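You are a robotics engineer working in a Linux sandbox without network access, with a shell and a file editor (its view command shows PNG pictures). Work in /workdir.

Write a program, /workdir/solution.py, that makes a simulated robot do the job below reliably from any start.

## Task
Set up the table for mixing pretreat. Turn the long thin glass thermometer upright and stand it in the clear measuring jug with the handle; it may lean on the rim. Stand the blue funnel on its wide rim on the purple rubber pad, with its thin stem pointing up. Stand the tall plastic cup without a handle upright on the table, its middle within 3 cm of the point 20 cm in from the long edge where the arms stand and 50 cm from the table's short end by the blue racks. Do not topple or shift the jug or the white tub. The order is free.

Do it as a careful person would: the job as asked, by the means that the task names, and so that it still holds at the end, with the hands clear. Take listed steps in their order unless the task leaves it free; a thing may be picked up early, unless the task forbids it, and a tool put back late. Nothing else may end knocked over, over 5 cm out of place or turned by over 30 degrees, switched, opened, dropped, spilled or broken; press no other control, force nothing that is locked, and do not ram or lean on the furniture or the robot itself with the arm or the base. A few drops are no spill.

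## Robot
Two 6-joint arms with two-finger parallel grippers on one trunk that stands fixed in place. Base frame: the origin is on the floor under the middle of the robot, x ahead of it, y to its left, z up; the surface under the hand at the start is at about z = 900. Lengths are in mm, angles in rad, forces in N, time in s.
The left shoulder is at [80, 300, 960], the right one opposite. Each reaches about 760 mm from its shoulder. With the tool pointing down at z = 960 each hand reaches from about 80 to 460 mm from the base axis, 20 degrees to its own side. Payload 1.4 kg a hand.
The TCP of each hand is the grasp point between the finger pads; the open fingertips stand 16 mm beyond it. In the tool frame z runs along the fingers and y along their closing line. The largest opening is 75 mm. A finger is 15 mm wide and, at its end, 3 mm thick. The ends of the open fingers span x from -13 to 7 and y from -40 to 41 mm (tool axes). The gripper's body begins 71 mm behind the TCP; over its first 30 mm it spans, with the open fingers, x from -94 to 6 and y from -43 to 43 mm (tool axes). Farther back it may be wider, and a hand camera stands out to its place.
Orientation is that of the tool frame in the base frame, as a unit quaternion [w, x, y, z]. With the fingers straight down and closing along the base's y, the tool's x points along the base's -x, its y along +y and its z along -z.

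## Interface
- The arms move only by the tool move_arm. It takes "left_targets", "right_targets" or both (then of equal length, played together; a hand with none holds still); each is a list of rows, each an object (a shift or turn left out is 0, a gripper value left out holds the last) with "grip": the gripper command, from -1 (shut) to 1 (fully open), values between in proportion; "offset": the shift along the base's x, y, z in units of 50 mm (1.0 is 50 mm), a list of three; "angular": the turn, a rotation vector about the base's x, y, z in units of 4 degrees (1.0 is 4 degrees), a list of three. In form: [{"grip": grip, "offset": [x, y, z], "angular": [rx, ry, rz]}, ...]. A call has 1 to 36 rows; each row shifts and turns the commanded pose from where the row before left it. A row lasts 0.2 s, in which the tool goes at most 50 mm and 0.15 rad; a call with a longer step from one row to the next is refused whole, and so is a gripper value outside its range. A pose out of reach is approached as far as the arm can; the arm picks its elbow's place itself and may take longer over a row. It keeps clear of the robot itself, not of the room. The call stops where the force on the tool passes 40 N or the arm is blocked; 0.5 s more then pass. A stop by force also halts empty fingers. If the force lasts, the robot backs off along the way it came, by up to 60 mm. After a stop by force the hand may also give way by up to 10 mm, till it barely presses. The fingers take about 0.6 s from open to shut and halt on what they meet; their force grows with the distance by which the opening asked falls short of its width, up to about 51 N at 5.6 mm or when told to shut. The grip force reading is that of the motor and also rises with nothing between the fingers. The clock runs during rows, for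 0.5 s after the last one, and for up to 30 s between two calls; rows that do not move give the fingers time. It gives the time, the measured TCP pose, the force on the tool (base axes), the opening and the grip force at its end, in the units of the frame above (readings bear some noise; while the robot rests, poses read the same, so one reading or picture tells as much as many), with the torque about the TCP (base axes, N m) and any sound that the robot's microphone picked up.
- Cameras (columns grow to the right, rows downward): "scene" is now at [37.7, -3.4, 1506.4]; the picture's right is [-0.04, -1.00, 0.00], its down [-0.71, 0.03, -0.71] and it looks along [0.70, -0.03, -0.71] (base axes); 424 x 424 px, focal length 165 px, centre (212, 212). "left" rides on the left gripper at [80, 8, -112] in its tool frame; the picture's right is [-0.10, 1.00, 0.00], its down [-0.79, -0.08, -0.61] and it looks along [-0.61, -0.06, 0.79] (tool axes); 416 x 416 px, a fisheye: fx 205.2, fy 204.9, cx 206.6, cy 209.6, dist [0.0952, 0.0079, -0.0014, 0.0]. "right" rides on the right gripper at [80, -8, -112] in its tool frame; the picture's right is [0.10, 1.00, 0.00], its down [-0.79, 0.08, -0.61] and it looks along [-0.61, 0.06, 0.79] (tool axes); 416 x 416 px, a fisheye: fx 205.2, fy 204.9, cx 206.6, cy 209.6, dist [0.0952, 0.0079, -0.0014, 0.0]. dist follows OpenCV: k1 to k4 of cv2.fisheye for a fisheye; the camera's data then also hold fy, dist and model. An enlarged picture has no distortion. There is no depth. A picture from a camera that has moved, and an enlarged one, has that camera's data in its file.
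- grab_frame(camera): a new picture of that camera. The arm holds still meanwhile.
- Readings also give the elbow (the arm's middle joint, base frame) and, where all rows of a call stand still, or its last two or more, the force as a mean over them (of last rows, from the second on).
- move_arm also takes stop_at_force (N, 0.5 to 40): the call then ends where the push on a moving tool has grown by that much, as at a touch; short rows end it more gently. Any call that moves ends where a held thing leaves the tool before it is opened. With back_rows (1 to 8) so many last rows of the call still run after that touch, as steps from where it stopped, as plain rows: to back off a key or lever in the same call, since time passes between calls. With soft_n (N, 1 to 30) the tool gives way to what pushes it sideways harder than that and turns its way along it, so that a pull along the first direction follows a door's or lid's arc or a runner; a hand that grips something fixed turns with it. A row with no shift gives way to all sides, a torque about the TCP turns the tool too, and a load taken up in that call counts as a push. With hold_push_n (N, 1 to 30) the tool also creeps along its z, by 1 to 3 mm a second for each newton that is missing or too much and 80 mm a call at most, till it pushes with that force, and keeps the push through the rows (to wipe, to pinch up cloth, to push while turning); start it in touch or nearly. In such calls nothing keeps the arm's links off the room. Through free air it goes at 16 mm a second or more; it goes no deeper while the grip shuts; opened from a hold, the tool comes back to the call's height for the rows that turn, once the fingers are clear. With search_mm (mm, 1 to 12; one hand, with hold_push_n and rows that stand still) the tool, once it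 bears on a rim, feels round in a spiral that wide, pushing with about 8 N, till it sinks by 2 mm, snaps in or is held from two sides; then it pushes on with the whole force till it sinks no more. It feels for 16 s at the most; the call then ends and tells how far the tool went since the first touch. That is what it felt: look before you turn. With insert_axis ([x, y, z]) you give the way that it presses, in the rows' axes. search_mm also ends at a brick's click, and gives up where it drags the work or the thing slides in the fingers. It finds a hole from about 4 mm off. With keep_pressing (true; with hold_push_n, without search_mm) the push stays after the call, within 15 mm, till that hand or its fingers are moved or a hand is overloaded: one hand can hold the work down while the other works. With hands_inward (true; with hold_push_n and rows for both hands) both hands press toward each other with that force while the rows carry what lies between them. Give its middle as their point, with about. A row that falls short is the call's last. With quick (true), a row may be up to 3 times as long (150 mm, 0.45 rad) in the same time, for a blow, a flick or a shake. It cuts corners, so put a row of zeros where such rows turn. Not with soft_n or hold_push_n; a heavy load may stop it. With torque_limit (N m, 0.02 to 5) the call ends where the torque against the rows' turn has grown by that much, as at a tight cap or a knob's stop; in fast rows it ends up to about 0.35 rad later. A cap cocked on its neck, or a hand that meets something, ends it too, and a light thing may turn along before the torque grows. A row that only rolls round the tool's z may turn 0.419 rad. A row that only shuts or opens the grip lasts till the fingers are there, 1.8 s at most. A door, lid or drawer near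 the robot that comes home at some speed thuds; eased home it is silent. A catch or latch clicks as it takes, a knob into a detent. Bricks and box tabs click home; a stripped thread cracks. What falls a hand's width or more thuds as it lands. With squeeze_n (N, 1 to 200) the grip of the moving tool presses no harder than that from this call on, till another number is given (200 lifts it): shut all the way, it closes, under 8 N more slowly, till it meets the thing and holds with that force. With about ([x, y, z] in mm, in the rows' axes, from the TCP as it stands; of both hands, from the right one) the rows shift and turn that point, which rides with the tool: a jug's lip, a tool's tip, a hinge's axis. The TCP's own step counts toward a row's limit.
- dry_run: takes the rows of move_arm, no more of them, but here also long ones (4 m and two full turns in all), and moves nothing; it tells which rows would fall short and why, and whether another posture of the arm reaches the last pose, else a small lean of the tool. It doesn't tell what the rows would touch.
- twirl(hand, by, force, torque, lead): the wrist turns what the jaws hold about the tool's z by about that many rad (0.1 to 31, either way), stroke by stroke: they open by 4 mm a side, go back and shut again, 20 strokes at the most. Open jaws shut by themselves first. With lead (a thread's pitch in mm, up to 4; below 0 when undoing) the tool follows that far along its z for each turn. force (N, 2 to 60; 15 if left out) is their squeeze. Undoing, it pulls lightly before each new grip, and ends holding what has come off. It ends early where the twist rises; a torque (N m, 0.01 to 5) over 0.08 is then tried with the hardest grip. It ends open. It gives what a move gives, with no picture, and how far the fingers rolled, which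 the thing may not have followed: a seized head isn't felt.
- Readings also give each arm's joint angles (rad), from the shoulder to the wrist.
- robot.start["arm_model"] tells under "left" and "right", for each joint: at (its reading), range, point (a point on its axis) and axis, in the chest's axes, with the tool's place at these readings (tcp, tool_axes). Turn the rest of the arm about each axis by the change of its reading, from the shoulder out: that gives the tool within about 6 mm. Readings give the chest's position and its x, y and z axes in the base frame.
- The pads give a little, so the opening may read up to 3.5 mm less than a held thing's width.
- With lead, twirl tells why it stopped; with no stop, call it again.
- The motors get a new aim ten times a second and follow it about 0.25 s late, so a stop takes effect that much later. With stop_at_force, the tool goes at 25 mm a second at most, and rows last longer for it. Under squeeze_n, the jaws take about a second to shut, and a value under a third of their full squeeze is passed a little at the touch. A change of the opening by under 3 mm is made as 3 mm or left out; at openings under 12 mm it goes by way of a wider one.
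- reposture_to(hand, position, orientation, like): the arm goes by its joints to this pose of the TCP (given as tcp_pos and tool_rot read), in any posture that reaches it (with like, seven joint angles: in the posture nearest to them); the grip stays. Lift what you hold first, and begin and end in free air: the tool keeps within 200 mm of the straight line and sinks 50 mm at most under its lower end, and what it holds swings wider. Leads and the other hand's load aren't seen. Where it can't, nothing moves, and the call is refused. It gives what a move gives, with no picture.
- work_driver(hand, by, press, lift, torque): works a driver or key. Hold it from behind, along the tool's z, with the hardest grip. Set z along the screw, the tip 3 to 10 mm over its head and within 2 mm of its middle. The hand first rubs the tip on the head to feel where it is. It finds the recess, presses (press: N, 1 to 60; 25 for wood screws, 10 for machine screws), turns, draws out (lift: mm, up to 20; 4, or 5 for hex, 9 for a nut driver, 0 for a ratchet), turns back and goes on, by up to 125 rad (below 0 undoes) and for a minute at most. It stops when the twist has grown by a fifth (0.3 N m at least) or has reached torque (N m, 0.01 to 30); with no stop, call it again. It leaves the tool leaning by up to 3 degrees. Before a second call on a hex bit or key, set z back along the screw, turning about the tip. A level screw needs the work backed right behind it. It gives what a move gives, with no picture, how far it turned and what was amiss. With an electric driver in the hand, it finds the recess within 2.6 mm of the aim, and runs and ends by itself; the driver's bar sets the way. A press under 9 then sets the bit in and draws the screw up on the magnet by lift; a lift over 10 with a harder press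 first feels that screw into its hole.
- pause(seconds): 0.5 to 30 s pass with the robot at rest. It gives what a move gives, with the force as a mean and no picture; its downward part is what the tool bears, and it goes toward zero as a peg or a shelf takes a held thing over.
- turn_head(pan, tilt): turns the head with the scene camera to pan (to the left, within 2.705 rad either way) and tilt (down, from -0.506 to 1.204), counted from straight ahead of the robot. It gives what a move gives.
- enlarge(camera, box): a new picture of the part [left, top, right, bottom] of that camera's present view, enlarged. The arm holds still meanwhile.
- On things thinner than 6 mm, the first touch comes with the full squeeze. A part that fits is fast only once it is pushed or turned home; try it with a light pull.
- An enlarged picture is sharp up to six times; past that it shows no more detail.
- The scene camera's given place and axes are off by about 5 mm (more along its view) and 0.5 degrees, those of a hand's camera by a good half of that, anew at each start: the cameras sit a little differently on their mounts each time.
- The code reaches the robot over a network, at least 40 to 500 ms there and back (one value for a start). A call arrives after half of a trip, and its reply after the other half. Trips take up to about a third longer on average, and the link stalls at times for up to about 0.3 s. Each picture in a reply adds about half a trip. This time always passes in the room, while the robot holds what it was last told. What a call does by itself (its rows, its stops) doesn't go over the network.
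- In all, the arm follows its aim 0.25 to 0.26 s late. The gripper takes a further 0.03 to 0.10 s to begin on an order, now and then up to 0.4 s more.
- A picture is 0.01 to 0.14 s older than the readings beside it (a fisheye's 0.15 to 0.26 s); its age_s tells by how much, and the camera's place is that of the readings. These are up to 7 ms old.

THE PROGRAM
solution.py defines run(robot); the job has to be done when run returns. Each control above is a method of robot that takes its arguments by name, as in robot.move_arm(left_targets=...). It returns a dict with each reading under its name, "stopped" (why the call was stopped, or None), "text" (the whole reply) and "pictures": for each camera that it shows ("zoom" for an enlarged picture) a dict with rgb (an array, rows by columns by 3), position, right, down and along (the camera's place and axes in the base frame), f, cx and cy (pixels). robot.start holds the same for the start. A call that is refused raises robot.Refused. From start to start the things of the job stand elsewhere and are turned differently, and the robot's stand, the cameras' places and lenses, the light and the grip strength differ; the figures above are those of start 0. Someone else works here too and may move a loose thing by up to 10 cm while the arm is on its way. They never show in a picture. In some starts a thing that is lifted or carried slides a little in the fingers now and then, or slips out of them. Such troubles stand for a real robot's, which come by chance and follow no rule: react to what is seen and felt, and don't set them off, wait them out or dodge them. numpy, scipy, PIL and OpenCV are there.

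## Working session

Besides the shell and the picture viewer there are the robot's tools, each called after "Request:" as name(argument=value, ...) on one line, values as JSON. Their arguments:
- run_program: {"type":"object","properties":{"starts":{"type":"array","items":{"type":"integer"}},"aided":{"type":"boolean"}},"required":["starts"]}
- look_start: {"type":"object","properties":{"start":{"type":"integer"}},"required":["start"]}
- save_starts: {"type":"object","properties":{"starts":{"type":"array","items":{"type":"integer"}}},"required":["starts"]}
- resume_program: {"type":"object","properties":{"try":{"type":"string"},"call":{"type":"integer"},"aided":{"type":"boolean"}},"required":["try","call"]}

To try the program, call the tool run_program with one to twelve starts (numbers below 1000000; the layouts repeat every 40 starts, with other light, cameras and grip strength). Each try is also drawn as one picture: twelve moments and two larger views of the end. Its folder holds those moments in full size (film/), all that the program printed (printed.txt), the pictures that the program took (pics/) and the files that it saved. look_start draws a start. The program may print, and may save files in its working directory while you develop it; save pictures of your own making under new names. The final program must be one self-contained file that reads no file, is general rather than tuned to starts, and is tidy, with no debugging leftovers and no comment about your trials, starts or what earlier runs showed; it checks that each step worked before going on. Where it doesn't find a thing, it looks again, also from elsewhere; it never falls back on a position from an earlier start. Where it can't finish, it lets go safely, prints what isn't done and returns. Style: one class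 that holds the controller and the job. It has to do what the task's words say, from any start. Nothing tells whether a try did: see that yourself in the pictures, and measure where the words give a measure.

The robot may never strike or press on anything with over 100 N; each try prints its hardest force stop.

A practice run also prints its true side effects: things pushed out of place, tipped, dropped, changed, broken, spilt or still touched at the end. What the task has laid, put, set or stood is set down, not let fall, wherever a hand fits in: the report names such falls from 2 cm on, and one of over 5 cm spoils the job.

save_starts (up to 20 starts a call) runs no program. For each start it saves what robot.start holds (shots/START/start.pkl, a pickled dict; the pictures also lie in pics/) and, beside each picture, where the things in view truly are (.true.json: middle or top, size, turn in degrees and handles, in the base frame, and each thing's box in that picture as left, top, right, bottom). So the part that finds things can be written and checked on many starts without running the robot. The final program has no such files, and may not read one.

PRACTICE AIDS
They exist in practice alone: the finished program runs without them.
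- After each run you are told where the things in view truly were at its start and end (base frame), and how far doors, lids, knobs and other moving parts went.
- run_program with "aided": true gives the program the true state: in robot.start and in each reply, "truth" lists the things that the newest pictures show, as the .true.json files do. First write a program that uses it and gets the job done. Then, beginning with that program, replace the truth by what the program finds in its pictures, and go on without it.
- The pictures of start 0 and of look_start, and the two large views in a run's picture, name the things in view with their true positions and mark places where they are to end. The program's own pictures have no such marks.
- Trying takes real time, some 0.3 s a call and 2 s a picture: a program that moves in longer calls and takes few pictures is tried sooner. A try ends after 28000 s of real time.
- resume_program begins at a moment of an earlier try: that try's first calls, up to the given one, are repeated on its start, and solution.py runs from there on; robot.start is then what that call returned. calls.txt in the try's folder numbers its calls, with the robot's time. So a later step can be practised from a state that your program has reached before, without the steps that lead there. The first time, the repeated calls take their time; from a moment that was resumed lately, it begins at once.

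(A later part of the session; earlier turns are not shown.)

Request:
run_program(starts=[6072,6073,6074,6075,6076,6077,6078,6079,6080,6081,6082,6083])

```text
start 6072: the program ran to its end; ended at 280 s after 142 calls; force stops 0; side effects: none; picture: runs/077_start6072/film.png
truly, at the start (base frame, mm): lab thermometer middle [477.0, -117.0, 905.0], turned -154.0 degrees; measuring jug middle [502.0, -343.0, 972.0], turned 130.0 degrees; funnel middle [566.0, 90.0, 962.0], turned -25.0 degrees; rubber pad middle [524.0, 304.0, 906.0], turned 66.0 degrees; plastic cup middle [672.0, 267.0, 970.0], turned -103.0 degrees; white table far end top [730.0, -120.0, 900.0], turned 0.0 degrees; white ink tub middle [869.0, -5.0, 954.0], turned 67.0 degrees
truly, at the end (base frame, mm): lab thermometer middle [475.0, -391.0, 1053.0], turned -129.0 degrees; measuring jug middle [502.0, -343.0, 972.0], turned 130.0 degrees; funnel middle [537.0, 300.0, 974.0], turned 0.0 degrees; rubber pad middle [524.0, 304.0, 906.0], turned 66.0 degrees; plastic cup middle [557.0, -107.0, 970.0], turned -149.0 degrees; white ink tub middle [869.0, -5.0, 954.0], turned 67.0 degrees; sleeve hoop middle [477.0, -704.0, 989.0], turned -16.0 degrees
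The table is set.

start 6073: the program ran to its end; ended at 306 s after 156 calls; force stops 0; side effects: none; picture: runs/077_start6073/film.png
truly, at the start (base frame, mm): lab thermometer middle [446.0, -18.0, 905.0], turned -116.0 degrees; measuring jug middle [617.0, -300.0, 972.0], turned 121.0 degrees; funnel middle [663.0, 77.0, 962.0], turned -82.0 degrees; rubber pad middle [571.0, 267.0, 906.0], turned 87.0 degrees; plastic cup middle [772.0, 386.0, 970.0], turned -39.0 degrees; white table far end top [730.0, -20.0, 900.0], turned 0.0 degrees; white ink tub middle [994.0, 124.0, 954.0], turned 84.0 degrees; sleeve hoop middle [477.0, -604.0, 989.0], turned -16.0 degrees; sleeve hoop middle [493.0, -610.0, 974.0], turned 0.0 degrees
truly, at the end (base frame, mm): lab thermometer middle [573.0, -313.0, 1053.0], turned -179.0 degrees; measuring jug middle [617.0, -300.0, 972.0], turned 121.0 degrees; funnel middle [578.0, 252.0, 974.0], turned -67.0 degrees; rubber pad middle [571.0, 267.0, 906.0], turned 87.0 degrees; plastic cup middle [544.0, -6.0, 970.0], turned -29.0 degrees; white table far end top [730.0, -20.0, 900.0], turned 0.0 degrees; white ink tub middle [994.0, 124.0, 954.0], turned 84.0 degrees; bar clamp middle [372.0, -804.0, 791.0], turned 0.0 degrees; sleeve hoop middle [477.0, -604.0, 989.0], turned -16.0 degrees
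truly, parts that move: second cuff lock turns from 0 (shut) to 100 (open) degrees: -1 at the start, -1 to -1 on the way, -1 at the end
The table is set.

start 6074: the program ran to its end; ended at 220 s after 119 calls; force stops 0; side effects: none; picture: runs/077_start6074/film.png
truly, at the start (base frame, mm): lab thermometer middle [400.0, -70.0, 905.0], turned 154.0 degrees; measuring jug middle [519.0, -311.0, 972.0], turned -174.0 degrees; funnel middle [672.0, 13.0, 962.0], turned -178.0 degrees; rubber pad middle [549.0, 186.0, 906.0], turned -40.0 degrees; plastic cup middle [625.0, 337.0, 970.0], turned -13.0 degrees; white table far end top [680.0, -70.0, 900.0], turned 0.0 degrees; white ink tub middle [880.0, -6.0, 954.0], turned -91.0 degrees; sleeve hoop middle [427.0, -654.0, 989.0], turned -16.0 degrees; sleeve hoop middle [443.0, -660.0, 974.0], turned 0.0 degrees; bar clamp middle [322.0, -854.0, 791.0], turned 0.0 degrees
truly, at the end (base frame, mm): lab thermometer middle [482.0, -310.0, 1053.0], turned -175.0 degrees; measuring jug middle [519.0, -311.0, 972.0], turned -174.0 degrees; funnel middle [538.0, 178.0, 974.0], turned -169.0 degrees; rubber pad middle [549.0, 186.0, 906.0], turned -40.0 degrees; plastic cup middle [505.0, -53.0, 970.0], turned -57.0 degrees; white table far end top [680.0, -70.0, 900.0], turned 0.0 degrees; white ink tub middle [880.0, -6.0, 954.0], turned -91.0 degrees; sleeve hoop middle [427.0, -654.0, 989.0], turned -16.0 degrees; sleeve hoop middle [443.0, -660.0, 974.0], turned 0.0 degrees; bar clamp middle [322.0, -854.0, 791.0], turned 0.0 degrees
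The table is set.

start 6075: the program ran to its end; ended at 326 s after 171 calls; force stops 0; side effects: none; picture: runs/077_start6075/film.png
truly, at the start (base frame, mm): lab thermometer middle [586.0, -98.0, 905.0], turned 108.0 degrees; measuring jug middle [412.0, -348.0, 972.0], turned 172.0 degrees; funnel middle [737.0, -86.0, 962.0], turned 168.0 degrees; rubber pad middle [565.0, 282.0, 906.0], turned 166.0 degrees; plastic cup middle [726.0, 118.0, 970.0], turned 87.0 degrees; white table far end top [680.0, -120.0, 900.0], turned 0.0 degrees; white ink tub middle [902.0, -142.0, 954.0], turned 30.0 degrees; sleeve hoop middle [427.0, -704.0, 989.0], turned -16.0 degrees; sleeve hoop middle [443.0, -710.0, 974.0], turned 0.0 degrees; bar clamp middle [322.0, -904.0, 791.0], turned 0.0 degrees
truly, at the end (base frame, mm): lab thermometer middle [390.0, -314.0, 1053.0], turned 139.0 degrees; measuring jug middle [412.0, -348.0, 972.0], turned 172.0 degrees; funnel middle [562.0, 270.0, 974.0], turned -138.0 degrees; rubber pad middle [565.0, 282.0, 906.0], turned 166.0 degrees; plastic cup middle [501.0, -109.0, 970.0], turned 62.0 degrees; white ink tub middle [902.0, -142.0, 954.0], turned 30.0 degrees; sleeve hoop middle [427.0, -704.0, 989.0], turned -16.0 degrees; sleeve hoop middle [443.0, -710.0, 974.0], turned 0.0 degrees
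The table is set.

start 6076: the program ran to its end; ended at 249 s after 131 calls; force stops 0; side effects: none; picture: runs/077_start6076/film.png
truly, at the start (base frame, mm): lab thermometer middle [483.0, -96.0, 905.0], turned -68.0 degrees; measuring jug middle [513.0, -383.0, 972.0], turned 175.0 degrees; funnel middle [702.0, 38.0, 962.0], turned 162.0 degrees; rubber pad middle [457.0, 188.0, 906.0], turned -31.0 degrees; plastic cup middle [668.0, 191.0, 970.0], turned 16.0 degrees; white table far end top [730.0, -170.0, 900.0], turned 0.0 degrees; white ink tub middle [876.0, -84.0, 954.0], turned -3.0 degrees
truly, at the end (base frame, mm): lab thermometer middle [492.0, -347.0, 1053.0], turned 136.0 degrees; measuring jug middle [513.0, -383.0, 972.0], turned 175.0 degrees; funnel middle [450.0, 186.0, 974.0], turned 162.0 degrees; rubber pad middle [457.0, 188.0, 906.0], turned -31.0 degrees; plastic cup middle [560.0, -154.0, 970.0], turned -9.0 degrees; white table far end top [730.0, -170.0, 900.0], turned 0.0 degrees; white ink tub middle [876.0, -84.0, 954.0], turned -3.0 degrees
The table is set.

start 6077: the program ran to its end; ended at 532 s after 262 calls; force stops 0; side effects: none; picture: runs/077_start6077/film.png
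truly, at the start (base frame, mm): lab thermometer middle [516.0, 0.0, 905.0], turned -148.0 degrees; measuring jug middle [574.0, -373.0, 972.0], turned 119.0 degrees; funnel middle [765.0, 2.0, 962.0], turned -178.0 degrees; rubber pad middle [505.0, 199.0, 906.0], turned 43.0 degrees; plastic cup middle [786.0, 141.0, 970.0], turned -7.0 degrees; white table far end top [780.0, -220.0, 900.0], turned 0.0 degrees; white ink tub middle [952.0, -15.0, 954.0], turned 54.0 degrees
truly, at the end (base frame, mm): lab thermometer middle [530.0, -385.0, 1053.0], turned -179.0 degrees; measuring jug middle [574.0, -373.0, 972.0], turned 119.0 degrees; funnel middle [494.0, 189.0, 974.0], turned -139.0 degrees; rubber pad middle [505.0, 199.0, 906.0], turned 43.0 degrees; plastic cup middle [598.0, -197.0, 970.0], turned -85.0 degrees; white table far end top [780.0, -220.0, 900.0], turned 0.0 degrees; white ink tub middle [952.0, -15.0, 954.0], turned 54.0 degrees
The table is set.

start 6078: the program ran to its end; ended at 268 s after 131 calls; force stops 0; side effects: none; picture: runs/077_start6078/film.png
truly, at the start (base frame, mm): lab thermometer middle [465.0, -130.0, 905.0], turned -136.0 degrees; measuring jug middle [623.0, -346.0, 972.0], turned -87.0 degrees; funnel middle [672.0, -58.0, 962.0], turned -76.0 degrees; rubber pad middle [473.0, 273.0, 906.0], turned -75.0 degrees; plastic cup middle [719.0, 194.0, 970.0], turned 91.0 degrees; white ink tub middle [889.0, -4.0, 954.0], turned -144.0 degrees; sleeve hoop middle [427.0, -654.0, 989.0], turned -16.0 degrees; sleeve hoop middle [443.0, -660.0, 974.0], turned 0.0 degrees; bar clamp middle [322.0, -854.0, 791.0], turned 0.0 degrees
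truly, at the end (base frame, mm): lab thermometer middle [585.0, -294.0, 1053.0], turned 138.0 degrees; measuring jug middle [623.0, -346.0, 972.0], turned -87.0 degrees; funnel middle [475.0, 264.0, 974.0], turned -51.0 degrees; rubber pad middle [473.0, 273.0, 906.0], turned -75.0 degrees; plastic cup middle [503.0, -50.0, 970.0], turned 63.0 degrees; white ink tub middle [889.0, -4.0, 954.0], turned -144.0 degrees; sleeve hoop middle [427.0, -654.0, 989.0], turned -16.0 degrees; sleeve hoop middle [443.0, -660.0, 974.0], turned 0.0 degrees; bar clamp middle [322.0, -854.0, 791.0], turned 0.0 degrees
truly, parts that move: second cuff lock turns from 0 (shut) to 100 (open) degrees: -1 at the start, -1 to -1 on the way, -1 at the end
Moving the rod: the right arm stopped: stopped in row 13 (right hand): the held thing left the tool; the commanded pose is now the measured one
The table is set.

start 6079: the program ran to its end; ended at 269 s after 154 calls; force stops 0; side effects: none; picture: runs/077_start6079/film.png
truly, at the start (base frame, mm): lab thermometer middle [426.0, -34.0, 905.0], turned -38.0 degrees; measuring jug middle [482.0, -283.0, 972.0], turned -77.0 degrees; funnel middle [673.0, -111.0, 962.0], turned -177.0 degrees; rubber pad middle [443.0, 251.0, 906.0], turned 5.0 degrees; plastic cup middle [680.0, 265.0, 970.0], turned -134.0 degrees; white table far end top [680.0, -20.0, 900.0], turned 0.0 degrees; white ink tub middle [931.0, -19.0, 954.0], turned -146.0 degrees; sleeve hoop middle [427.0, -604.0, 989.0], turned -16.0 degrees; sleeve hoop middle [443.0, -610.0, 974.0], turned 0.0 degrees; bar clamp middle [322.0, -804.0, 791.0], turned 0.0 degrees; sleeve platen middle [473.0, -809.0, 941.0], turned 0.0 degrees
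truly, at the end (base frame, mm): lab thermometer middle [442.0, -231.0, 1053.0], turned 136.0 degrees; measuring jug middle [482.0, -283.0, 972.0], turned -77.0 degrees; funnel middle [442.0, 238.0, 974.0], turned -121.0 degrees; rubber pad middle [443.0, 251.0, 906.0], turned 5.0 degrees; plastic cup middle [493.0, -12.0, 970.0], turned -157.0 degrees; white table far end top [680.0, -20.0, 900.0], turned 0.0 degrees; white ink tub middle [931.0, -19.0, 954.0], turned -146.0 degrees; sleeve hoop middle [427.0, -604.0, 989.0], turned -16.0 degrees; bar clamp middle [322.0, -804.0, 791.0], turned 0.0 degrees; sleeve hoop middle [443.0, -610.0, 974.0], turned 0.0 degrees
The table is set.

start 6080: the program ran to its end; ended at 201 s after 116 calls; force stops 0; side effects: none; picture: runs/077_start6080/film.png
truly, at the start (base frame, mm): lab thermometer middle [449.0, -94.0, 905.0], turned -45.0 degrees; measuring jug middle [621.0, -336.0, 972.0], turned -3.0 degrees; funnel middle [686.0, -15.0, 962.0], turned -116.0 degrees; rubber pad middle [500.0, 301.0, 906.0], turned 146.0 degrees; plastic cup middle [677.0, 376.0, 970.0], turned -126.0 degrees; white table far end top [680.0, -20.0, 900.0], turned 0.0 degrees; white ink tub middle [963.0, 170.0, 954.0], turned -148.0 degrees; sleeve hoop middle [427.0, -604.0, 989.0], turned -16.0 degrees; sleeve hoop middle [443.0, -610.0, 974.0], turned 0.0 degrees; bar clamp middle [322.0, -804.0, 791.0], turned 0.0 degrees; sleeve platen middle [473.0, -809.0, 941.0], turned 0.0 degrees
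truly, at the end (base frame, mm): lab thermometer middle [562.0, -333.0, 1023.0], turned 176.0 degrees; measuring jug middle [621.0, -336.0, 972.0], turned -3.0 degrees; funnel middle [503.0, 286.0, 974.0], turned -74.0 degrees; rubber pad middle [500.0, 301.0, 906.0], turned 146.0 degrees; plastic cup middle [510.0, 3.0, 970.0], turned -165.0 degrees; white table far end top [680.0, -20.0, 900.0], turned 0.0 degrees; white ink tub middle [963.0, 170.0, 954.0], turned -148.0 degrees; sleeve hoop middle [427.0, -604.0, 989.0], turned -16.0 degrees; bar clamp middle [322.0, -804.0, 791.0], turned 0.0 degrees; sleeve hoop middle [443.0, -610.0, 974.0], turned 0.0 degrees
truly, parts that move: second cuff lock turns from 0 (shut) to 100 (open) degrees: -1 at the start, -1 to -1 on the way, -1 at the end
The table is set.

start 6081: the program ran to its end; ended at 218 s after 113 calls; force stops 0; side effects: none; picture: runs/077_start6081/film.png
truly, at the start (base frame, mm): lab thermometer middle [433.0, -57.0, 905.0], turned -91.0 degrees; measuring jug middle [575.0, -323.0, 972.0], turned -55.0 degrees; funnel middle [743.0, 10.0, 962.0], turned 103.0 degrees; rubber pad middle [491.0, 287.0, 906.0], turned -82.0 degrees; plastic cup middle [678.0, 287.0, 970.0], turned 92.0 degrees; white table far end top [780.0, -120.0, 900.0], turned 0.0 degrees; white ink tub middle [951.0, 19.0, 954.0], turned 156.0 degrees
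truly, at the end (base frame, mm): lab thermometer middle [516.0, -313.0, 1053.0], turned -172.0 degrees; measuring jug middle [575.0, -323.0, 972.0], turned -55.0 degrees; funnel middle [485.0, 289.0, 974.0], turned 133.0 degrees; rubber pad middle [491.0, 287.0, 906.0], turned -82.0 degrees; plastic cup middle [606.0, -100.0, 970.0], turned 71.0 degrees; white table far end top [780.0, -120.0, 900.0], turned 0.0 degrees; white ink tub middle [951.0, 19.0, 954.0], turned 156.0 degrees
The table is set.

start 6082: the program ran to its end; ended at 544 s after 269 calls; force stops 0; side effects: none; picture: runs/077_start6082/film.png
truly, at the start (base frame, mm): lab thermometer middle [666.0, -251.0, 905.0], turned 178.0 degrees; measuring jug middle [452.0, -507.0, 972.0], turned -53.0 degrees; funnel middle [681.0, -100.0, 962.0], turned 97.0 degrees; rubber pad middle [541.0, 85.0, 906.0], turned 104.0 degrees; plastic cup middle [815.0, 185.0, 970.0], turned 56.0 degrees; white table far end top [680.0, -220.0, 900.0], turned 0.0 degrees; white ink tub middle [920.0, -127.0, 954.0], turned 86.0 degrees; sleeve hoop middle [427.0, -804.0, 989.0], turned -16.0 degrees; sleeve hoop middle [443.0, -810.0, 974.0], turned 0.0 degrees
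truly, at the end (base frame, mm): lab thermometer middle [392.0, -498.0, 1053.0], turned -169.0 degrees; measuring jug middle [452.0, -507.0, 972.0], turned -53.0 degrees; funnel middle [533.0, 89.0, 974.0], turned 143.0 degrees; rubber pad middle [541.0, 85.0, 906.0], turned 104.0 degrees; plastic cup middle [499.0, -203.0, 970.0], turned 70.0 degrees; white table far end top [680.0, -220.0, 900.0], turned 0.0 degrees; white ink tub middle [920.0, -127.0, 954.0], turned 86.0 degrees
The table is set.

start 6083: the program ran to its end; ended at 209 s after 112 calls; force stops 0; side effects: none; picture: runs/077_start6083/film.png
truly, at the start (base frame, mm): lab thermometer middle [425.0, 23.0, 905.0], turned 78.0 degrees; measuring jug middle [374.0, -219.0, 972.0], turned 7.0 degrees; funnel middle [583.0, 103.0, 962.0], turned 93.0 degrees; rubber pad middle [425.0, 329.0, 906.0], turned -111.0 degrees; plastic cup middle [669.0, 311.0, 970.0], turned -103.0 degrees; white table far end top [680.0, 80.0, 900.0], turned 0.0 degrees; white ink tub middle [803.0, 178.0, 954.0], turned 50.0 degrees; sleeve hoop middle [427.0, -504.0, 989.0], turned -16.0 degrees; sleeve hoop middle [443.0, -510.0, 974.0], turned 0.0 degrees; bar clamp middle [322.0, -704.0, 791.0], turned 0.0 degrees; sleeve platen middle [473.0, -709.0, 941.0], turned 0.0 degrees; clamp jaw middle [259.0, -704.0, 774.0], slid to 0.5 (shut 0.0, open -105.0); clamp trigger middle [187.0, -704.0, 691.0], turned to -0.0 degrees (shut 0.0, open 24.0)
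truly, at the end (base frame, mm): lab thermometer middle [325.0, -183.0, 1053.0], turned 136.0 degrees; measuring jug middle [375.0, -219.0, 972.0], turned 7.0 degrees; funnel middle [423.0, 333.0, 974.0], turned 117.0 degrees; rubber pad middle [425.0, 329.0, 906.0], turned -111.0 degrees; plastic cup middle [504.0, 92.0, 970.0], turned -130.0 degrees; white table far end top [680.0, 80.0, 900.0], turned 0.0 degrees; white ink tub middle [803.0, 178.0, 954.0], turned 50.0 degrees; bar clamp middle [322.0, -704.0, 791.0], turned 0.0 degrees; sleeve hoop middle [427.0, -504.0, 989.0], turned -16.0 degrees; sleeve hoop middle [443.0, -510.0, 974.0], turned 0.0 degrees
truly, parts that move: clamp jaw slides from 0 (shut) to -105 (open) mm: 0.5 at the start, 0.5 to 0.5 on the way, 0.5 at the end; clamp trigger turns from 0 (shut) to 24 (open) degrees: -0 at the start, -0 to -0 on the way, -0 at the end
The table is set.
```

Request:
run_program(starts=[6084,6085,6086,6087,6088,6089,6090,6091])

```text
start 6084: the program ran to its end; ended at 263 s after 134 calls; force stops 0; side effects: none; picture: runs/078_start6084/film.png
truly, at the start (base frame, mm): lab thermometer middle [401.0, 24.0, 905.0], turned -41.0 degrees; measuring jug middle [418.0, -301.0, 972.0], turned 174.0 degrees; funnel middle [724.0, 66.0, 962.0], turned -31.0 degrees; rubber pad middle [550.0, 225.0, 906.0], turned -104.0 degrees; plastic cup middle [717.0, 353.0, 970.0], turned -21.0 degrees; white table far end top [680.0, -20.0, 900.0], turned 0.0 degrees; white ink tub middle [800.0, 221.0, 954.0], turned 170.0 degrees; sleeve hoop middle [427.0, -604.0, 989.0], turned -16.0 degrees; sleeve hoop middle [443.0, -610.0, 974.0], turned 0.0 degrees; bar clamp middle [322.0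, -804.0, 791.0], turned 0.0 degrees; sleeve platen middle [473.0, -809.0, 941.0], turned 0.0 degrees
truly, at the end (base frame, mm): lab thermometer middle [397.0, -266.0, 1053.0], turned 137.0 degrees; measuring jug middle [418.0, -301.0, 972.0], turned 174.0 degrees; funnel middle [555.0, 220.0, 974.0], turned -22.0 degrees; rubber pad middle [550.0, 225.0, 906.0], turned -104.0 degrees; plastic cup middle [499.0, -2.0, 970.0], turned -64.0 degrees; white table far end top [680.0, -20.0, 900.0], turned 0.0 degrees; white ink tub middle [800.0, 221.0, 954.0], turned 170.0 degrees; sleeve hoop middle [427.0, -604.0, 989.0], turned -16.0 degrees; bar clamp middle [322.0, -804.0, 791.0], turned 0.0 degrees; sleeve hoop middle [443.0, -610.0, 974.0], turned 0.0 degrees
Moving the rod: the right hand does not see the rod where it was
The table is set.

start 6085: the program ran to its end; ended at 274 s after 148 calls; force stops 0; side effects: none; picture: runs/078_start6085/film.png
truly, at the start (base frame, mm): lab thermometer middle [418.0, -108.0, 905.0], turned 126.0 degrees; measuring jug middle [482.0, -472.0, 972.0], turned -61.0 degrees; funnel middle [616.0, -36.0, 962.0], turned 59.0 degrees; rubber pad middle [471.0, 150.0, 906.0], turned -93.0 degrees; plastic cup middle [651.0, 136.0, 970.0], turned -76.0 degrees; white table far end top [730.0, -270.0, 900.0], turned 0.0 degrees; white ink tub middle [823.0, 131.0, 954.0], turned -24.0 degrees
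truly, at the end (base frame, mm): lab thermometer middle [434.0, -422.0, 1053.0], turned 147.0 degrees; measuring jug middle [482.0, -472.0, 972.0], turned -61.0 degrees; funnel middle [474.0, 165.0, 974.0], turned 85.0 degrees; rubber pad middle [471.0, 150.0, 906.0], turned -93.0 degrees; plastic cup middle [552.0, -246.0, 970.0], turned -126.0 degrees; white ink tub middle [823.0, 131.0, 954.0], turned -24.0 degrees
The table is set.

start 6086: the program ran to its end; ended at 307 s after 184 calls; force stops 0; side effects: none; picture: runs/078_start6086/film.png
truly, at the start (base frame, mm): lab thermometer middle [596.0, -27.0, 905.0], turned 74.0 degrees; measuring jug middle [588.0, -383.0, 972.0], turned 30.0 degrees; funnel middle [749.0, -37.0, 962.0], turned -91.0 degrees; rubber pad middle [523.0, 258.0, 906.0], turned -151.0 degrees; plastic cup middle [692.0, 328.0, 970.0], turned -132.0 degrees; white table far end top [830.0, -70.0, 900.0], turned 0.0 degrees; white ink tub middle [991.0, 206.0, 954.0], turned 52.0 degrees; sleeve hoop middle [577.0, -654.0, 989.0], turned -16.0 degrees; sleeve hoop middle [593.0, -660.0, 974.0], turned 0.0 degrees
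truly, at the end (base frame, mm): lab thermometer middle [537.0, -383.0, 1028.0], turned 173.0 degrees; measuring jug middle [588.0, -383.0, 972.0], turned 30.0 degrees; funnel middle [520.0, 253.0, 974.0], turned -71.0 degrees; rubber pad middle [523.0, 258.0, 906.0], turned -151.0 degrees; plastic cup middle [651.0, -52.0, 970.0], turned -180.0 degrees; white ink tub middle [991.0, 206.0, 954.0], turned 52.0 degrees
The table is set.

start 6087: the program ran to its end; ended at 280 s after 158 calls; force stops 0; side effects: none; picture: runs/078_start6087/film.png
truly, at the start (base frame, mm): lab thermometer middle [446.0, 36.0, 905.0], turned 100.0 degrees; measuring jug middle [455.0, -291.0, 972.0], turned 15.0 degrees; funnel middle [656.0, -71.0, 962.0], turned 132.0 degrees; rubber pad middle [453.0, 295.0, 906.0], turned -178.0 degrees; plastic cup middle [612.0, 260.0, 970.0], turned -65.0 degrees; white table far end top [730.0, 30.0, 900.0], turned 0.0 degrees; white ink tub middle [846.0, 202.0, 954.0], turned -139.0 degrees; sleeve hoop middle [477.0, -554.0, 989.0], turned -16.0 degrees; sleeve hoop middle [493.0, -560.0, 974.0], turned 0.0 degrees; bar clamp middle [372.0, -754.0, 791.0], turned 0.0 degrees; clamp jaw middle [309.0, -754.0, 774.0], slid to 0.5 (shut 0.0, open -105.0); sleeve platen middle [523.0, -759.0, 941.0], turned 0.0 degrees
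truly, at the end (base frame, mm): lab thermometer middle [381.0, -312.0, 1049.0], turned -148.0 degrees; measuring jug middle [455.0, -291.0, 972.0], turned 15.0 degrees; funnel middle [449.0, 293.0, 974.0], turned 162.0 degrees; rubber pad middle [453.0, 295.0, 906.0], turned -179.0 degrees; plastic cup middle [551.0, 43.0, 970.0], turned -108.0 degrees; white table far end top [730.0, 30.0, 900.0], turned 0.0 degrees; white ink tub middle [846.0, 202.0, 954.0], turned -139.0 degrees; bar clamp middle [372.0, -754.0, 791.0], turned 0.0 degrees; sleeve hoop middle [477.0, -554.0, 989.0], turned -16.0 degrees
truly, parts that move: clamp jaw slides from 0 (shut) to -105 (open) mm: 0.5 at the start, 0.5 to 0.5 on the way, 0.5 at the end
Moving the cup: the left arm stopped: stopped in row 5 (left hand): the held thing left the tool; the commanded pose is now the measured one
The table is set.

start 6088: the program ran to its end; ended at 219 s after 121 calls; force stops 0; side effects: none; picture: runs/078_start6088/film.png
truly, at the start (base frame, mm): lab thermometer middle [436.0, 44.0, 905.0], turned -96.0 degrees; measuring jug middle [476.0, -279.0, 972.0], turned 24.0 degrees; funnel middle [592.0, 67.0, 962.0], turned -132.0 degrees; rubber pad middle [468.0, 299.0, 906.0], turned -88.0 degrees; plastic cup middle [691.0, 306.0, 970.0], turned -5.0 degrees; white table far end top [680.0, -20.0, 900.0], turned 0.0 degrees; white ink tub middle [826.0, 200.0, 954.0], turned 177.0 degrees; sleeve hoop middle [427.0, -604.0, 989.0], turned -16.0 degrees; sleeve hoop middle [443.0, -610.0, 974.0], turned 0.0 degrees; bar clamp middle [322.0, -804.0, 791.0], turned 0.0 degrees; sleeve platen middle [473.0, -809.0, 941.0], turned 0.0 degrees
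truly, at the end (base frame, mm): lab thermometer middle [429.0, -246.0, 1053.0], turned 127.0 degrees; measuring jug middle [476.0, -279.0, 972.0], turned 24.0 degrees; funnel middle [469.0, 279.0, 974.0], turned -106.0 degrees; rubber pad middle [468.0, 299.0, 906.0], turned -88.0 degrees; plastic cup middle [518.0, -6.0, 970.0], turned -34.0 degrees; white table far end top [680.0, -20.0, 900.0], turned 0.0 degrees; white ink tub middle [826.0, 200.0, 954.0], turned 177.0 degrees; sleeve hoop middle [427.0, -604.0, 989.0], turned -16.0 degrees; bar clamp middle [322.0, -804.0, 791.0], turned 0.0 degrees; sleeve hoop middle [443.0, -610.0, 974.0], turned 0.0 degrees
The table is set.

start 6089: the program ran to its end; ended at 276 s after 140 calls; force stops 0; side effects: none; picture: runs/078_start6089/film.png
truly, at the start (base frame, mm): lab thermometer middle [470.0, 1.0, 905.0], turned -102.0 degrees; measuring jug middle [481.0, -322.0, 972.0], turned -30.0 degrees; funnel middle [599.0, 7.0, 962.0], turned 96.0 degrees; rubber pad middle [501.0, 227.0, 906.0], turned 18.0 degrees; plastic cup middle [715.0, 173.0, 970.0], turned -13.0 degrees; white table far end top [730.0, -170.0, 900.0], turned 0.0 degrees; white ink tub middle [933.0, 44.0, 954.0], turned 141.0 degrees
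truly, at the end (base frame, mm): lab thermometer middle [415.0, -314.0, 1053.0], turned 180.0 degrees; measuring jug middle [481.0, -322.0, 972.0], turned -29.0 degrees; funnel middle [497.0, 230.0, 974.0], turned 120.0 degrees; rubber pad middle [501.0, 227.0, 906.0], turned 18.0 degrees; plastic cup middle [556.0, -153.0, 970.0], turned -48.0 degrees; white table far end top [730.0, -170.0, 900.0], turned 0.0 degrees; white ink tub middle [933.0, 44.0, 954.0], turned 141.0 degrees
The table is set.

start 6090: the program ran to its end; ended at 208 s after 123 calls; force stops 0; side effects: none; picture: runs/078_start6090/film.png
truly, at the start (base frame, mm): lab thermometer middle [523.0, -5.0, 905.0], turned -102.0 degrees; measuring jug middle [549.0, -348.0, 972.0], turned 50.0 degrees; funnel middle [680.0, 41.0, 962.0], turned -13.0 degrees; rubber pad middle [542.0, 270.0, 906.0], turned 46.0 degrees; plastic cup middle [697.0, 187.0, 970.0], turned -107.0 degrees; white table far end top [830.0, -70.0, 900.0], turned 0.0 degrees; white ink tub middle [955.0, 176.0, 954.0], turned 102.0 degrees
truly, at the end (base frame, mm): lab thermometer middle [505.0, -380.0, 1028.0], turned -163.0 degrees; measuring jug middle [549.0, -348.0, 972.0], turned 50.0 degrees; funnel middle [554.0, 266.0, 974.0], turned 7.0 degrees; rubber pad middle [542.0, 270.0, 906.0], turned 46.0 degrees; plastic cup middle [649.0, -62.0, 970.0], turned -143.0 degrees; white ink tub middle [955.0, 176.0, 954.0], turned 102.0 degrees
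The table is set.

start 6091: the program ran to its end; ended at 282 s after 162 calls; force stops 0; side effects: none; picture: runs/078_start6091/film.png
truly, at the start (base frame, mm): lab thermometer middle [431.0, 5.0, 905.0], turned 88.0 degrees; measuring jug middle [377.0, -337.0, 972.0], turned 18.0 degrees; funnel middle [597.0, -20.0, 962.0], turned 96.0 degrees; rubber pad middle [397.0, 258.0, 906.0], turned 79.0 degrees; plastic cup middle [643.0, 285.0, 970.0], turned -94.0 degrees; white table far end top [680.0, -20.0, 900.0], turned 0.0 degrees; white ink tub middle [687.0, 140.0, 954.0], turned 62.0 degrees; sleeve hoop middle [427.0, -604.0, 989.0], turned -16.0 degrees; sleeve hoop middle [443.0, -610.0, 974.0], turned 0.0 degrees; bar clamp middle [322.0, -804.0, 791.0], turned 0.0 degrees; sleeve platen middle [473.0, -809.0, 941.0], turned 0.0 degrees; lid middle [687.0, 140.0, 1006.0], turned 62.0 degrees; clamp jaw middle [259.0, -804.0, 774.0], slid to 0.5 (shut 0.0, open -105.0)
truly, at the end (base frame, mm): lab thermometer middle [385.0, -373.0, 1028.0], turned -49.0 degrees; measuring jug middle [377.0, -337.0, 972.0], turned 18.0 degrees; funnel middle [386.0, 263.0, 974.0], turned 123.0 degrees; rubber pad middle [397.0, 258.0, 906.0], turned 79.0 degrees; plastic cup middle [499.0, -11.0, 970.0], turned -136.0 degrees; white ink tub middle [687.0, 140.0, 954.0], turned 62.0 degrees; sleeve hoop middle [427.0, -604.0, 989.0], turned -16.0 degrees; bar clamp middle [322.0, -804.0, 791.0], turned 0.0 degrees; sleeve hoop middle [443.0, -610.0, 974.0], turned 0.0 degrees
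truly, parts that move: clamp jaw slides from 0 (shut) to -105 (open) mm: 0.5 at the start, 0.5 to 0.5 on the way, 0.5 at the end
The table is set.
```

Request:
run_program(starts=[6092,6093,6094,6095,6096,6097,6098,6099])

```text
start 6092: the program ran to its end; ended at 376 s after 184 calls; force stops 0; side effects: none; picture: runs/079_start6092/film.png
truly, at the start (base frame, mm): lab thermometer middle [422.0, -136.0, 905.0], turned -40.0 degrees; measuring jug middle [415.0, -332.0, 972.0], turned -178.0 degrees; funnel middle [721.0, -90.0, 962.0], turned -22.0 degrees; rubber pad middle [381.0, 121.0, 906.0], turned 3.0 degrees; plastic cup middle [620.0, 261.0, 970.0], turned -94.0 degrees; white table far end top [680.0, -20.0, 900.0], turned 0.0 degrees; white ink tub middle [815.0, 134.0, 954.0], turned -163.0 degrees; sleeve hoop middle [427.0, -604.0, 989.0], turned -16.0 degrees; sleeve hoop middle [443.0, -610.0, 974.0], turned 0.0 degrees; bar clamp middle [322.0, -804.0, 791.0], turned 0.0 degrees; sleeve platen middle [473.0, -809.0, 941.0], turned 0.0 degrees
truly, at the end (base frame, mm): lab thermometer middle [391.0, -367.0, 1053.0], turned -134.0 degrees; measuring jug middle [415.0, -333.0, 972.0], turned -179.0 degrees; funnel middle [376.0, 111.0, 974.0], turned -27.0 degrees; rubber pad middle [381.0, 121.0, 906.0], turned 3.0 degrees; plastic cup middle [491.0, -16.0, 970.0], turned -117.0 degrees; white ink tub middle [815.0, 134.0, 954.0], turned -163.0 degrees; sleeve hoop middle [427.0, -604.0, 989.0], turned -16.0 degrees; bar clamp middle [322.0, -804.0, 791.0], turned 0.0 degrees; sleeve hoop middle [443.0, -610.0, 974.0], turned 0.0 degrees
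Moving the funnel: the right hand does not see the funnel where it was
Moving the rod: the right arm stopped: stopped in row 6 (right hand): the held thing left the tool; the commanded pose is now the measured one
The table is set.

start 6093: the program ran to its end; ended at 266 s after 146 calls; force stops 0; side effects: none; picture: runs/079_start6093/film.png
truly, at the start (base frame, mm): lab thermometer middle [532.0, -48.0, 905.0], turned -99.0 degrees; measuring jug middle [392.0, -288.0, 972.0], turned -65.0 degrees; funnel middle [670.0, 63.0, 962.0], turned 118.0 degrees; rubber pad middle [469.0, 284.0, 906.0], turned -12.0 degrees; plastic cup middle [718.0, 253.0, 970.0], turned -66.0 degrees; white table far end top [680.0, -20.0, 900.0], turned 0.0 degrees; white ink tub middle [860.0, 177.0, 954.0], turned -11.0 degrees; sleeve hoop middle [427.0, -604.0, 989.0], turned -16.0 degrees; sleeve hoop middle [443.0, -610.0, 974.0], turned 0.0 degrees; bar clamp middle [322.0, -804.0, 791.0], turned 0.0 degrees; sleeve platen middle [473.0, -809.0, 941.0], turned 0.0 degrees
truly, at the end (base frame, mm): lab thermometer middle [347.0, -236.0, 1052.0], turned 130.0 degrees; measuring jug middle [392.0, -288.0, 972.0], turned -65.0 degrees; funnel middle [462.0, 286.0, 974.0], turned 130.0 degrees; rubber pad middle [469.0, 284.0, 906.0], turned -12.0 degrees; plastic cup middle [500.0, 2.0, 970.0], turned -115.0 degrees; white table far end top [680.0, -20.0, 900.0], turned 0.0 degrees; white ink tub middle [860.0, 177.0, 954.0], turned -11.0 degrees; sleeve hoop middle [427.0, -604.0, 989.0], turned -16.0 degrees; bar clamp middle [322.0, -804.0, 791.0], turned 0.0 degrees; sleeve hoop middle [443.0, -610.0, 974.0], turned 0.0 degrees
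The table is set.

start 6094: the program ran to its end; ended at 215 s after 121 calls; force stops 0; side effects: none; picture: runs/079_start6094/film.png
truly, at the start (base frame, mm): lab thermometer middle [345.0, -148.0, 905.0], turned -109.0 degrees; measuring jug middle [491.0, -447.0, 972.0], turned 162.0 degrees; funnel middle [729.0, -138.0, 962.0], turned -30.0 degrees; rubber pad middle [476.0, 43.0, 906.0], turned 86.0 degrees; plastic cup middle [684.0, 185.0, 970.0], turned -180.0 degrees; white table far end top [680.0, -120.0, 900.0], turned 0.0 degrees; white ink tub middle [838.0, 19.0, 954.0], turned -173.0 degrees; sleeve hoop middle [427.0, -704.0, 989.0], turned -16.0 degrees; sleeve hoop middle [443.0, -710.0, 974.0], turned 0.0 degrees
truly, at the end (base frame, mm): lab thermometer middle [465.0, -418.0, 1053.0], turned 148.0 degrees; measuring jug middle [491.0, -447.0, 972.0], turned 162.0 degrees; funnel middle [488.0, 43.0, 974.0], turned -5.0 degrees; rubber pad middle [476.0, 43.0, 906.0], turned 86.0 degrees; plastic cup middle [508.0, -108.0, 970.0], turned 153.0 degrees; white table far end top [680.0, -120.0, 900.0], turned 0.0 degrees; white ink tub middle [838.0, 19.0, 954.0], turned -173.0 degrees; sleeve hoop middle [427.0, -704.0, 989.0], turned -16.0 degrees; sleeve hoop middle [443.0, -710.0, 974.0], turned 0.0 degrees
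truly, parts that move: second cuff lock turns from 0 (shut) to 100 (open) degrees: -1 at the start, -1 to -1 on the way, -1 at the end
Moving the rod: the right hand does not see the rod where it was
The table is set.

start 6095: the program ran to its end; ended at 716 s after 463 calls; force stops 0; side effects: none; picture: runs/079_start6095/film.png
truly, at the start (base frame, mm): lab thermometer middle [469.0, 17.0, 905.0], turned -121.0 degrees; measuring jug middle [655.0, -335.0, 972.0], turned 70.0 degrees; funnel middle [788.0, -82.0, 962.0], turned 58.0 degrees; rubber pad middle [579.0, 265.0, 906.0], turned 39.0 degrees; plastic cup middle [746.0, 116.0, 970.0], turned 175.0 degrees; white table far end top [680.0, -120.0, 900.0], turned 0.0 degrees; white ink tub middle [1025.0, -9.0, 954.0], turned 68.0 degrees; sleeve hoop middle [427.0, -704.0, 989.0], turned -16.0 degrees; sleeve hoop middle [443.0, -710.0, 974.0], turned 0.0 degrees; bar clamp middle [322.0, -904.0, 791.0], turned 0.0 degrees
truly, at the end (base frame, mm): lab thermometer middle [598.0, -350.0, 1053.0], turned -177.0 degrees; measuring jug middle [655.0, -335.0, 972.0], turned 70.0 degrees; funnel middle [586.0, 267.0, 974.0], turned 109.0 degrees; rubber pad middle [579.0, 265.0, 906.0], turned 39.0 degrees; plastic cup middle [508.0, -101.0, 970.0], turned 91.0 degrees; white table far end top [680.0, -120.0, 900.0], turned 0.0 degrees; white ink tub middle [1025.0, -9.0, 954.0], turned 68.0 degrees; sleeve hoop middle [427.0, -704.0, 989.0], turned -16.0 degrees; sleeve hoop middle [443.0, -710.0, 974.0], turned 0.0 degrees
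truly, parts that move: second cuff lock turns from 0 (shut) to 100 (open) degrees: -1 at the start, -1 to -1 on the way, -1 at the end
Moving the funnel: the right arm stopped: stopped in row 19 (right hand): the held thing left the tool; the commanded pose is now the measured one
Moving the funnel: the left hand does not see the funnel where it was
Moving the rod: the right arm stopped: stopped in row 6 (right hand): the held thing left the tool; the commanded pose is now the measured one
Moving the cup: the left arm stopped: stopped in row 6 (left hand): the arm was blocked (hand on something outside); the commanded pose is now the measured one
Moving the funnel: the left hand does not see the funnel where it was
Moving the funnel: the funnel is not in the hand
Moving the funnel: the left hand does not see the funnel where it was
Moving the funnel: the left hand does not see the funnel where it was
The table is set.

start 6096: the program ran to its end; ended at 489 s after 229 calls; force stops 0; side effects: none; picture: runs/079_start6096/film.png
truly, at the start (base frame, mm): lab thermometer middle [464.0, -49.0, 905.0], turned -117.0 degrees; measuring jug middle [450.0, -296.0, 972.0], turned -180.0 degrees; funnel middle [653.0, 25.0, 962.0], turned -43.0 degrees; rubber pad middle [605.0, 318.0, 906.0], turned -25.0 degrees; plastic cup middle [797.0, 249.0, 970.0], turned 58.0 degrees; white table far end top [730.0, 30.0, 900.0], turned 0.0 degrees; white ink tub middle [869.0, 26.0, 954.0], turned 74.0 degrees; sleeve hoop middle [477.0, -554.0, 989.0], turned -16.0 degrees; sleeve hoop middle [493.0, -560.0, 974.0], turned 0.0 degrees; bar clamp middle [372.0, -754.0, 791.0], turned 0.0 degrees; clamp jaw middle [309.0, -754.0, 774.0], slid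 to 0.5 (shut 0.0, open -105.0); clamp trigger middle [237.0, -754.0, 691.0], turned to -0.0 degrees (shut 0.0, open 24.0); sleeve platen middle [523.0, -759.0, 941.0], turned 0.0 degrees
truly, at the end (base frame, mm): lab thermometer middle [413.0, -295.0, 1053.0], turned 177.0 degrees; measuring jug middle [450.0, -296.0, 972.0], turned -180.0 degrees; funnel middle [613.0, 309.0, 974.0], turned -16.0 degrees; rubber pad middle [605.0, 318.0, 906.0], turned -25.0 degrees; plastic cup middle [552.0, 65.0, 970.0], turned -54.0 degrees; white table far end top [730.0, 30.0, 900.0], turned 0.0 degrees; white ink tub middle [869.0, 26.0, 954.0], turned 74.0 degrees; bar clamp middle [372.0, -754.0, 791.0], turned 0.0 degrees
truly, parts that move: clamp jaw slides from 0 (shut) to -105 (open) mm: 0.5 at the start, 0.5 to 0.5 on the way, 0.5 at the end; clamp trigger turns from 0 (shut) to 24 (open) degrees: -0 at the start, -0 to -0 on the way, -0 at the end
Moving the rod: the right hand does not see the rod where it was
The table is set.

start 6097: the program ran to its end; ended at 456 s after 219 calls; force stops 0; side effects: none; picture: runs/079_start6097/film.png
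truly, at the start (base frame, mm): lab thermometer middle [507.0, -211.0, 905.0], turned 78.0 degrees; measuring jug middle [693.0, -313.0, 972.0], turned 112.0 degrees; funnel middle [710.0, -85.0, 962.0], turned 41.0 degrees; rubber pad middle [640.0, 201.0, 906.0], turned -94.0 degrees; plastic cup middle [797.0, 100.0, 970.0], turned 0.0 degrees; white table far end top [730.0, -170.0, 900.0], turned 0.0 degrees; white ink tub middle [1040.0, -100.0, 954.0], turned -23.0 degrees
truly, at the end (base frame, mm): lab thermometer middle [647.0, -327.0, 1053.0], turned -179.0 degrees; measuring jug middle [693.0, -313.0, 972.0], turned 113.0 degrees; funnel middle [639.0, 205.0, 974.0], turned 66.0 degrees; rubber pad middle [640.0, 201.0, 906.0], turned -94.0 degrees; plastic cup middle [557.0, -153.0, 970.0], turned -51.0 degrees; white table far end top [730.0, -170.0, 900.0], turned 0.0 degrees; white ink tub middle [1040.0, -100.0, 954.0], turned -23.0 degrees
Moving the rod: the right hand does not see the rod where it was
The table is set.

start 6098: the program ran to its end; ended at 318 s after 173 calls; force stops 0; side effects: none; picture: runs/079_start6098/film.png
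truly, at the start (base frame, mm): lab thermometer middle [420.0, -6.0, 905.0], turned 32.0 degrees; measuring jug middle [437.0, -333.0, 972.0], turned 174.0 degrees; funnel middle [667.0, -29.0, 962.0], turned 85.0 degrees; rubber pad middle [436.0, 292.0, 906.0], turned 65.0 degrees; plastic cup middle [628.0, 327.0, 970.0], turned 3.0 degrees; white ink tub middle [729.0, 126.0, 954.0], turned 112.0 degrees; sleeve hoop middle [427.0, -604.0, 989.0], turned -16.0 degrees; sleeve hoop middle [443.0, -610.0, 974.0], turned 0.0 degrees; bar clamp middle [322.0, -804.0, 791.0], turned 0.0 degrees; sleeve platen middle [473.0, -809.0, 941.0], turned 0.0 degrees; clamp jaw middle [259.0, -804.0, 774.0], slid to 0.5 (shut 0.0, open -105.0)
truly, at the end (base frame, mm): lab thermometer middle [415.0, -299.0, 1053.0], turned 136.0 degrees; measuring jug middle [437.0, -333.0, 972.0], turned 174.0 degrees; funnel middle [428.0, 296.0, 974.0], turned 115.0 degrees; rubber pad middle [436.0, 292.0, 906.0], turned 65.0 degrees; plastic cup middle [500.0, -4.0, 970.0], turned -25.0 degrees; white table far end top [680.0, -20.0, 900.0], turned 0.0 degrees; white ink tub middle [729.0, 126.0, 954.0], turned 112.0 degrees; sleeve hoop middle [427.0, -604.0, 989.0], turned -16.0 degrees; bar clamp middle [322.0, -804.0, 791.0], turned 0.0 degrees; sleeve hoop middle [443.0, -610.0, 974.0], turned 0.0 degrees
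truly, parts that move: clamp jaw slides from 0 (shut) to -105 (open) mm: 0.5 at the start, 0.5 to 0.5 on the way, 0.5 at the end
Moving the rod: the right hand does not see the rod where it was
The table is set.

start 6099: the program ran to its end; ended at 343 s after 150 calls; force stops 0; side effects: none; picture: runs/079_start6099/film.png
truly, at the start (base frame, mm): lab thermometer middle [474.0, -21.0, 905.0], turned 128.0 degrees; measuring jug middle [509.0, -260.0, 972.0], turned -157.0 degrees; funnel middle [705.0, -36.0, 962.0], turned 38.0 degrees; rubber pad middle [527.0, 326.0, 906.0], turned -84.0 degrees; plastic cup middle [780.0, 225.0, 970.0], turned 175.0 degrees; white table far end top [780.0, -20.0, 900.0], turned 0.0 degrees; white ink tub middle [937.0, 76.0, 954.0], turned 176.0 degrees; sleeve hoop middle [527.0, -604.0, 989.0], turned -16.0 degrees; sleeve hoop middle [543.0, -610.0, 974.0], turned 0.0 degrees
truly, at the end (base frame, mm): lab thermometer middle [484.0, -290.0, 1053.0], turned -138.0 degrees; measuring jug middle [509.0, -260.0, 972.0], turned -157.0 degrees; funnel middle [530.0, 336.0, 974.0], turned 74.0 degrees; rubber pad middle [527.0, 326.0, 906.0], turned -84.0 degrees; plastic cup middle [601.0, -8.0, 970.0], turned 78.0 degrees; white ink tub middle [937.0, 76.0, 954.0], turned 176.0 degrees
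The table is set.
```

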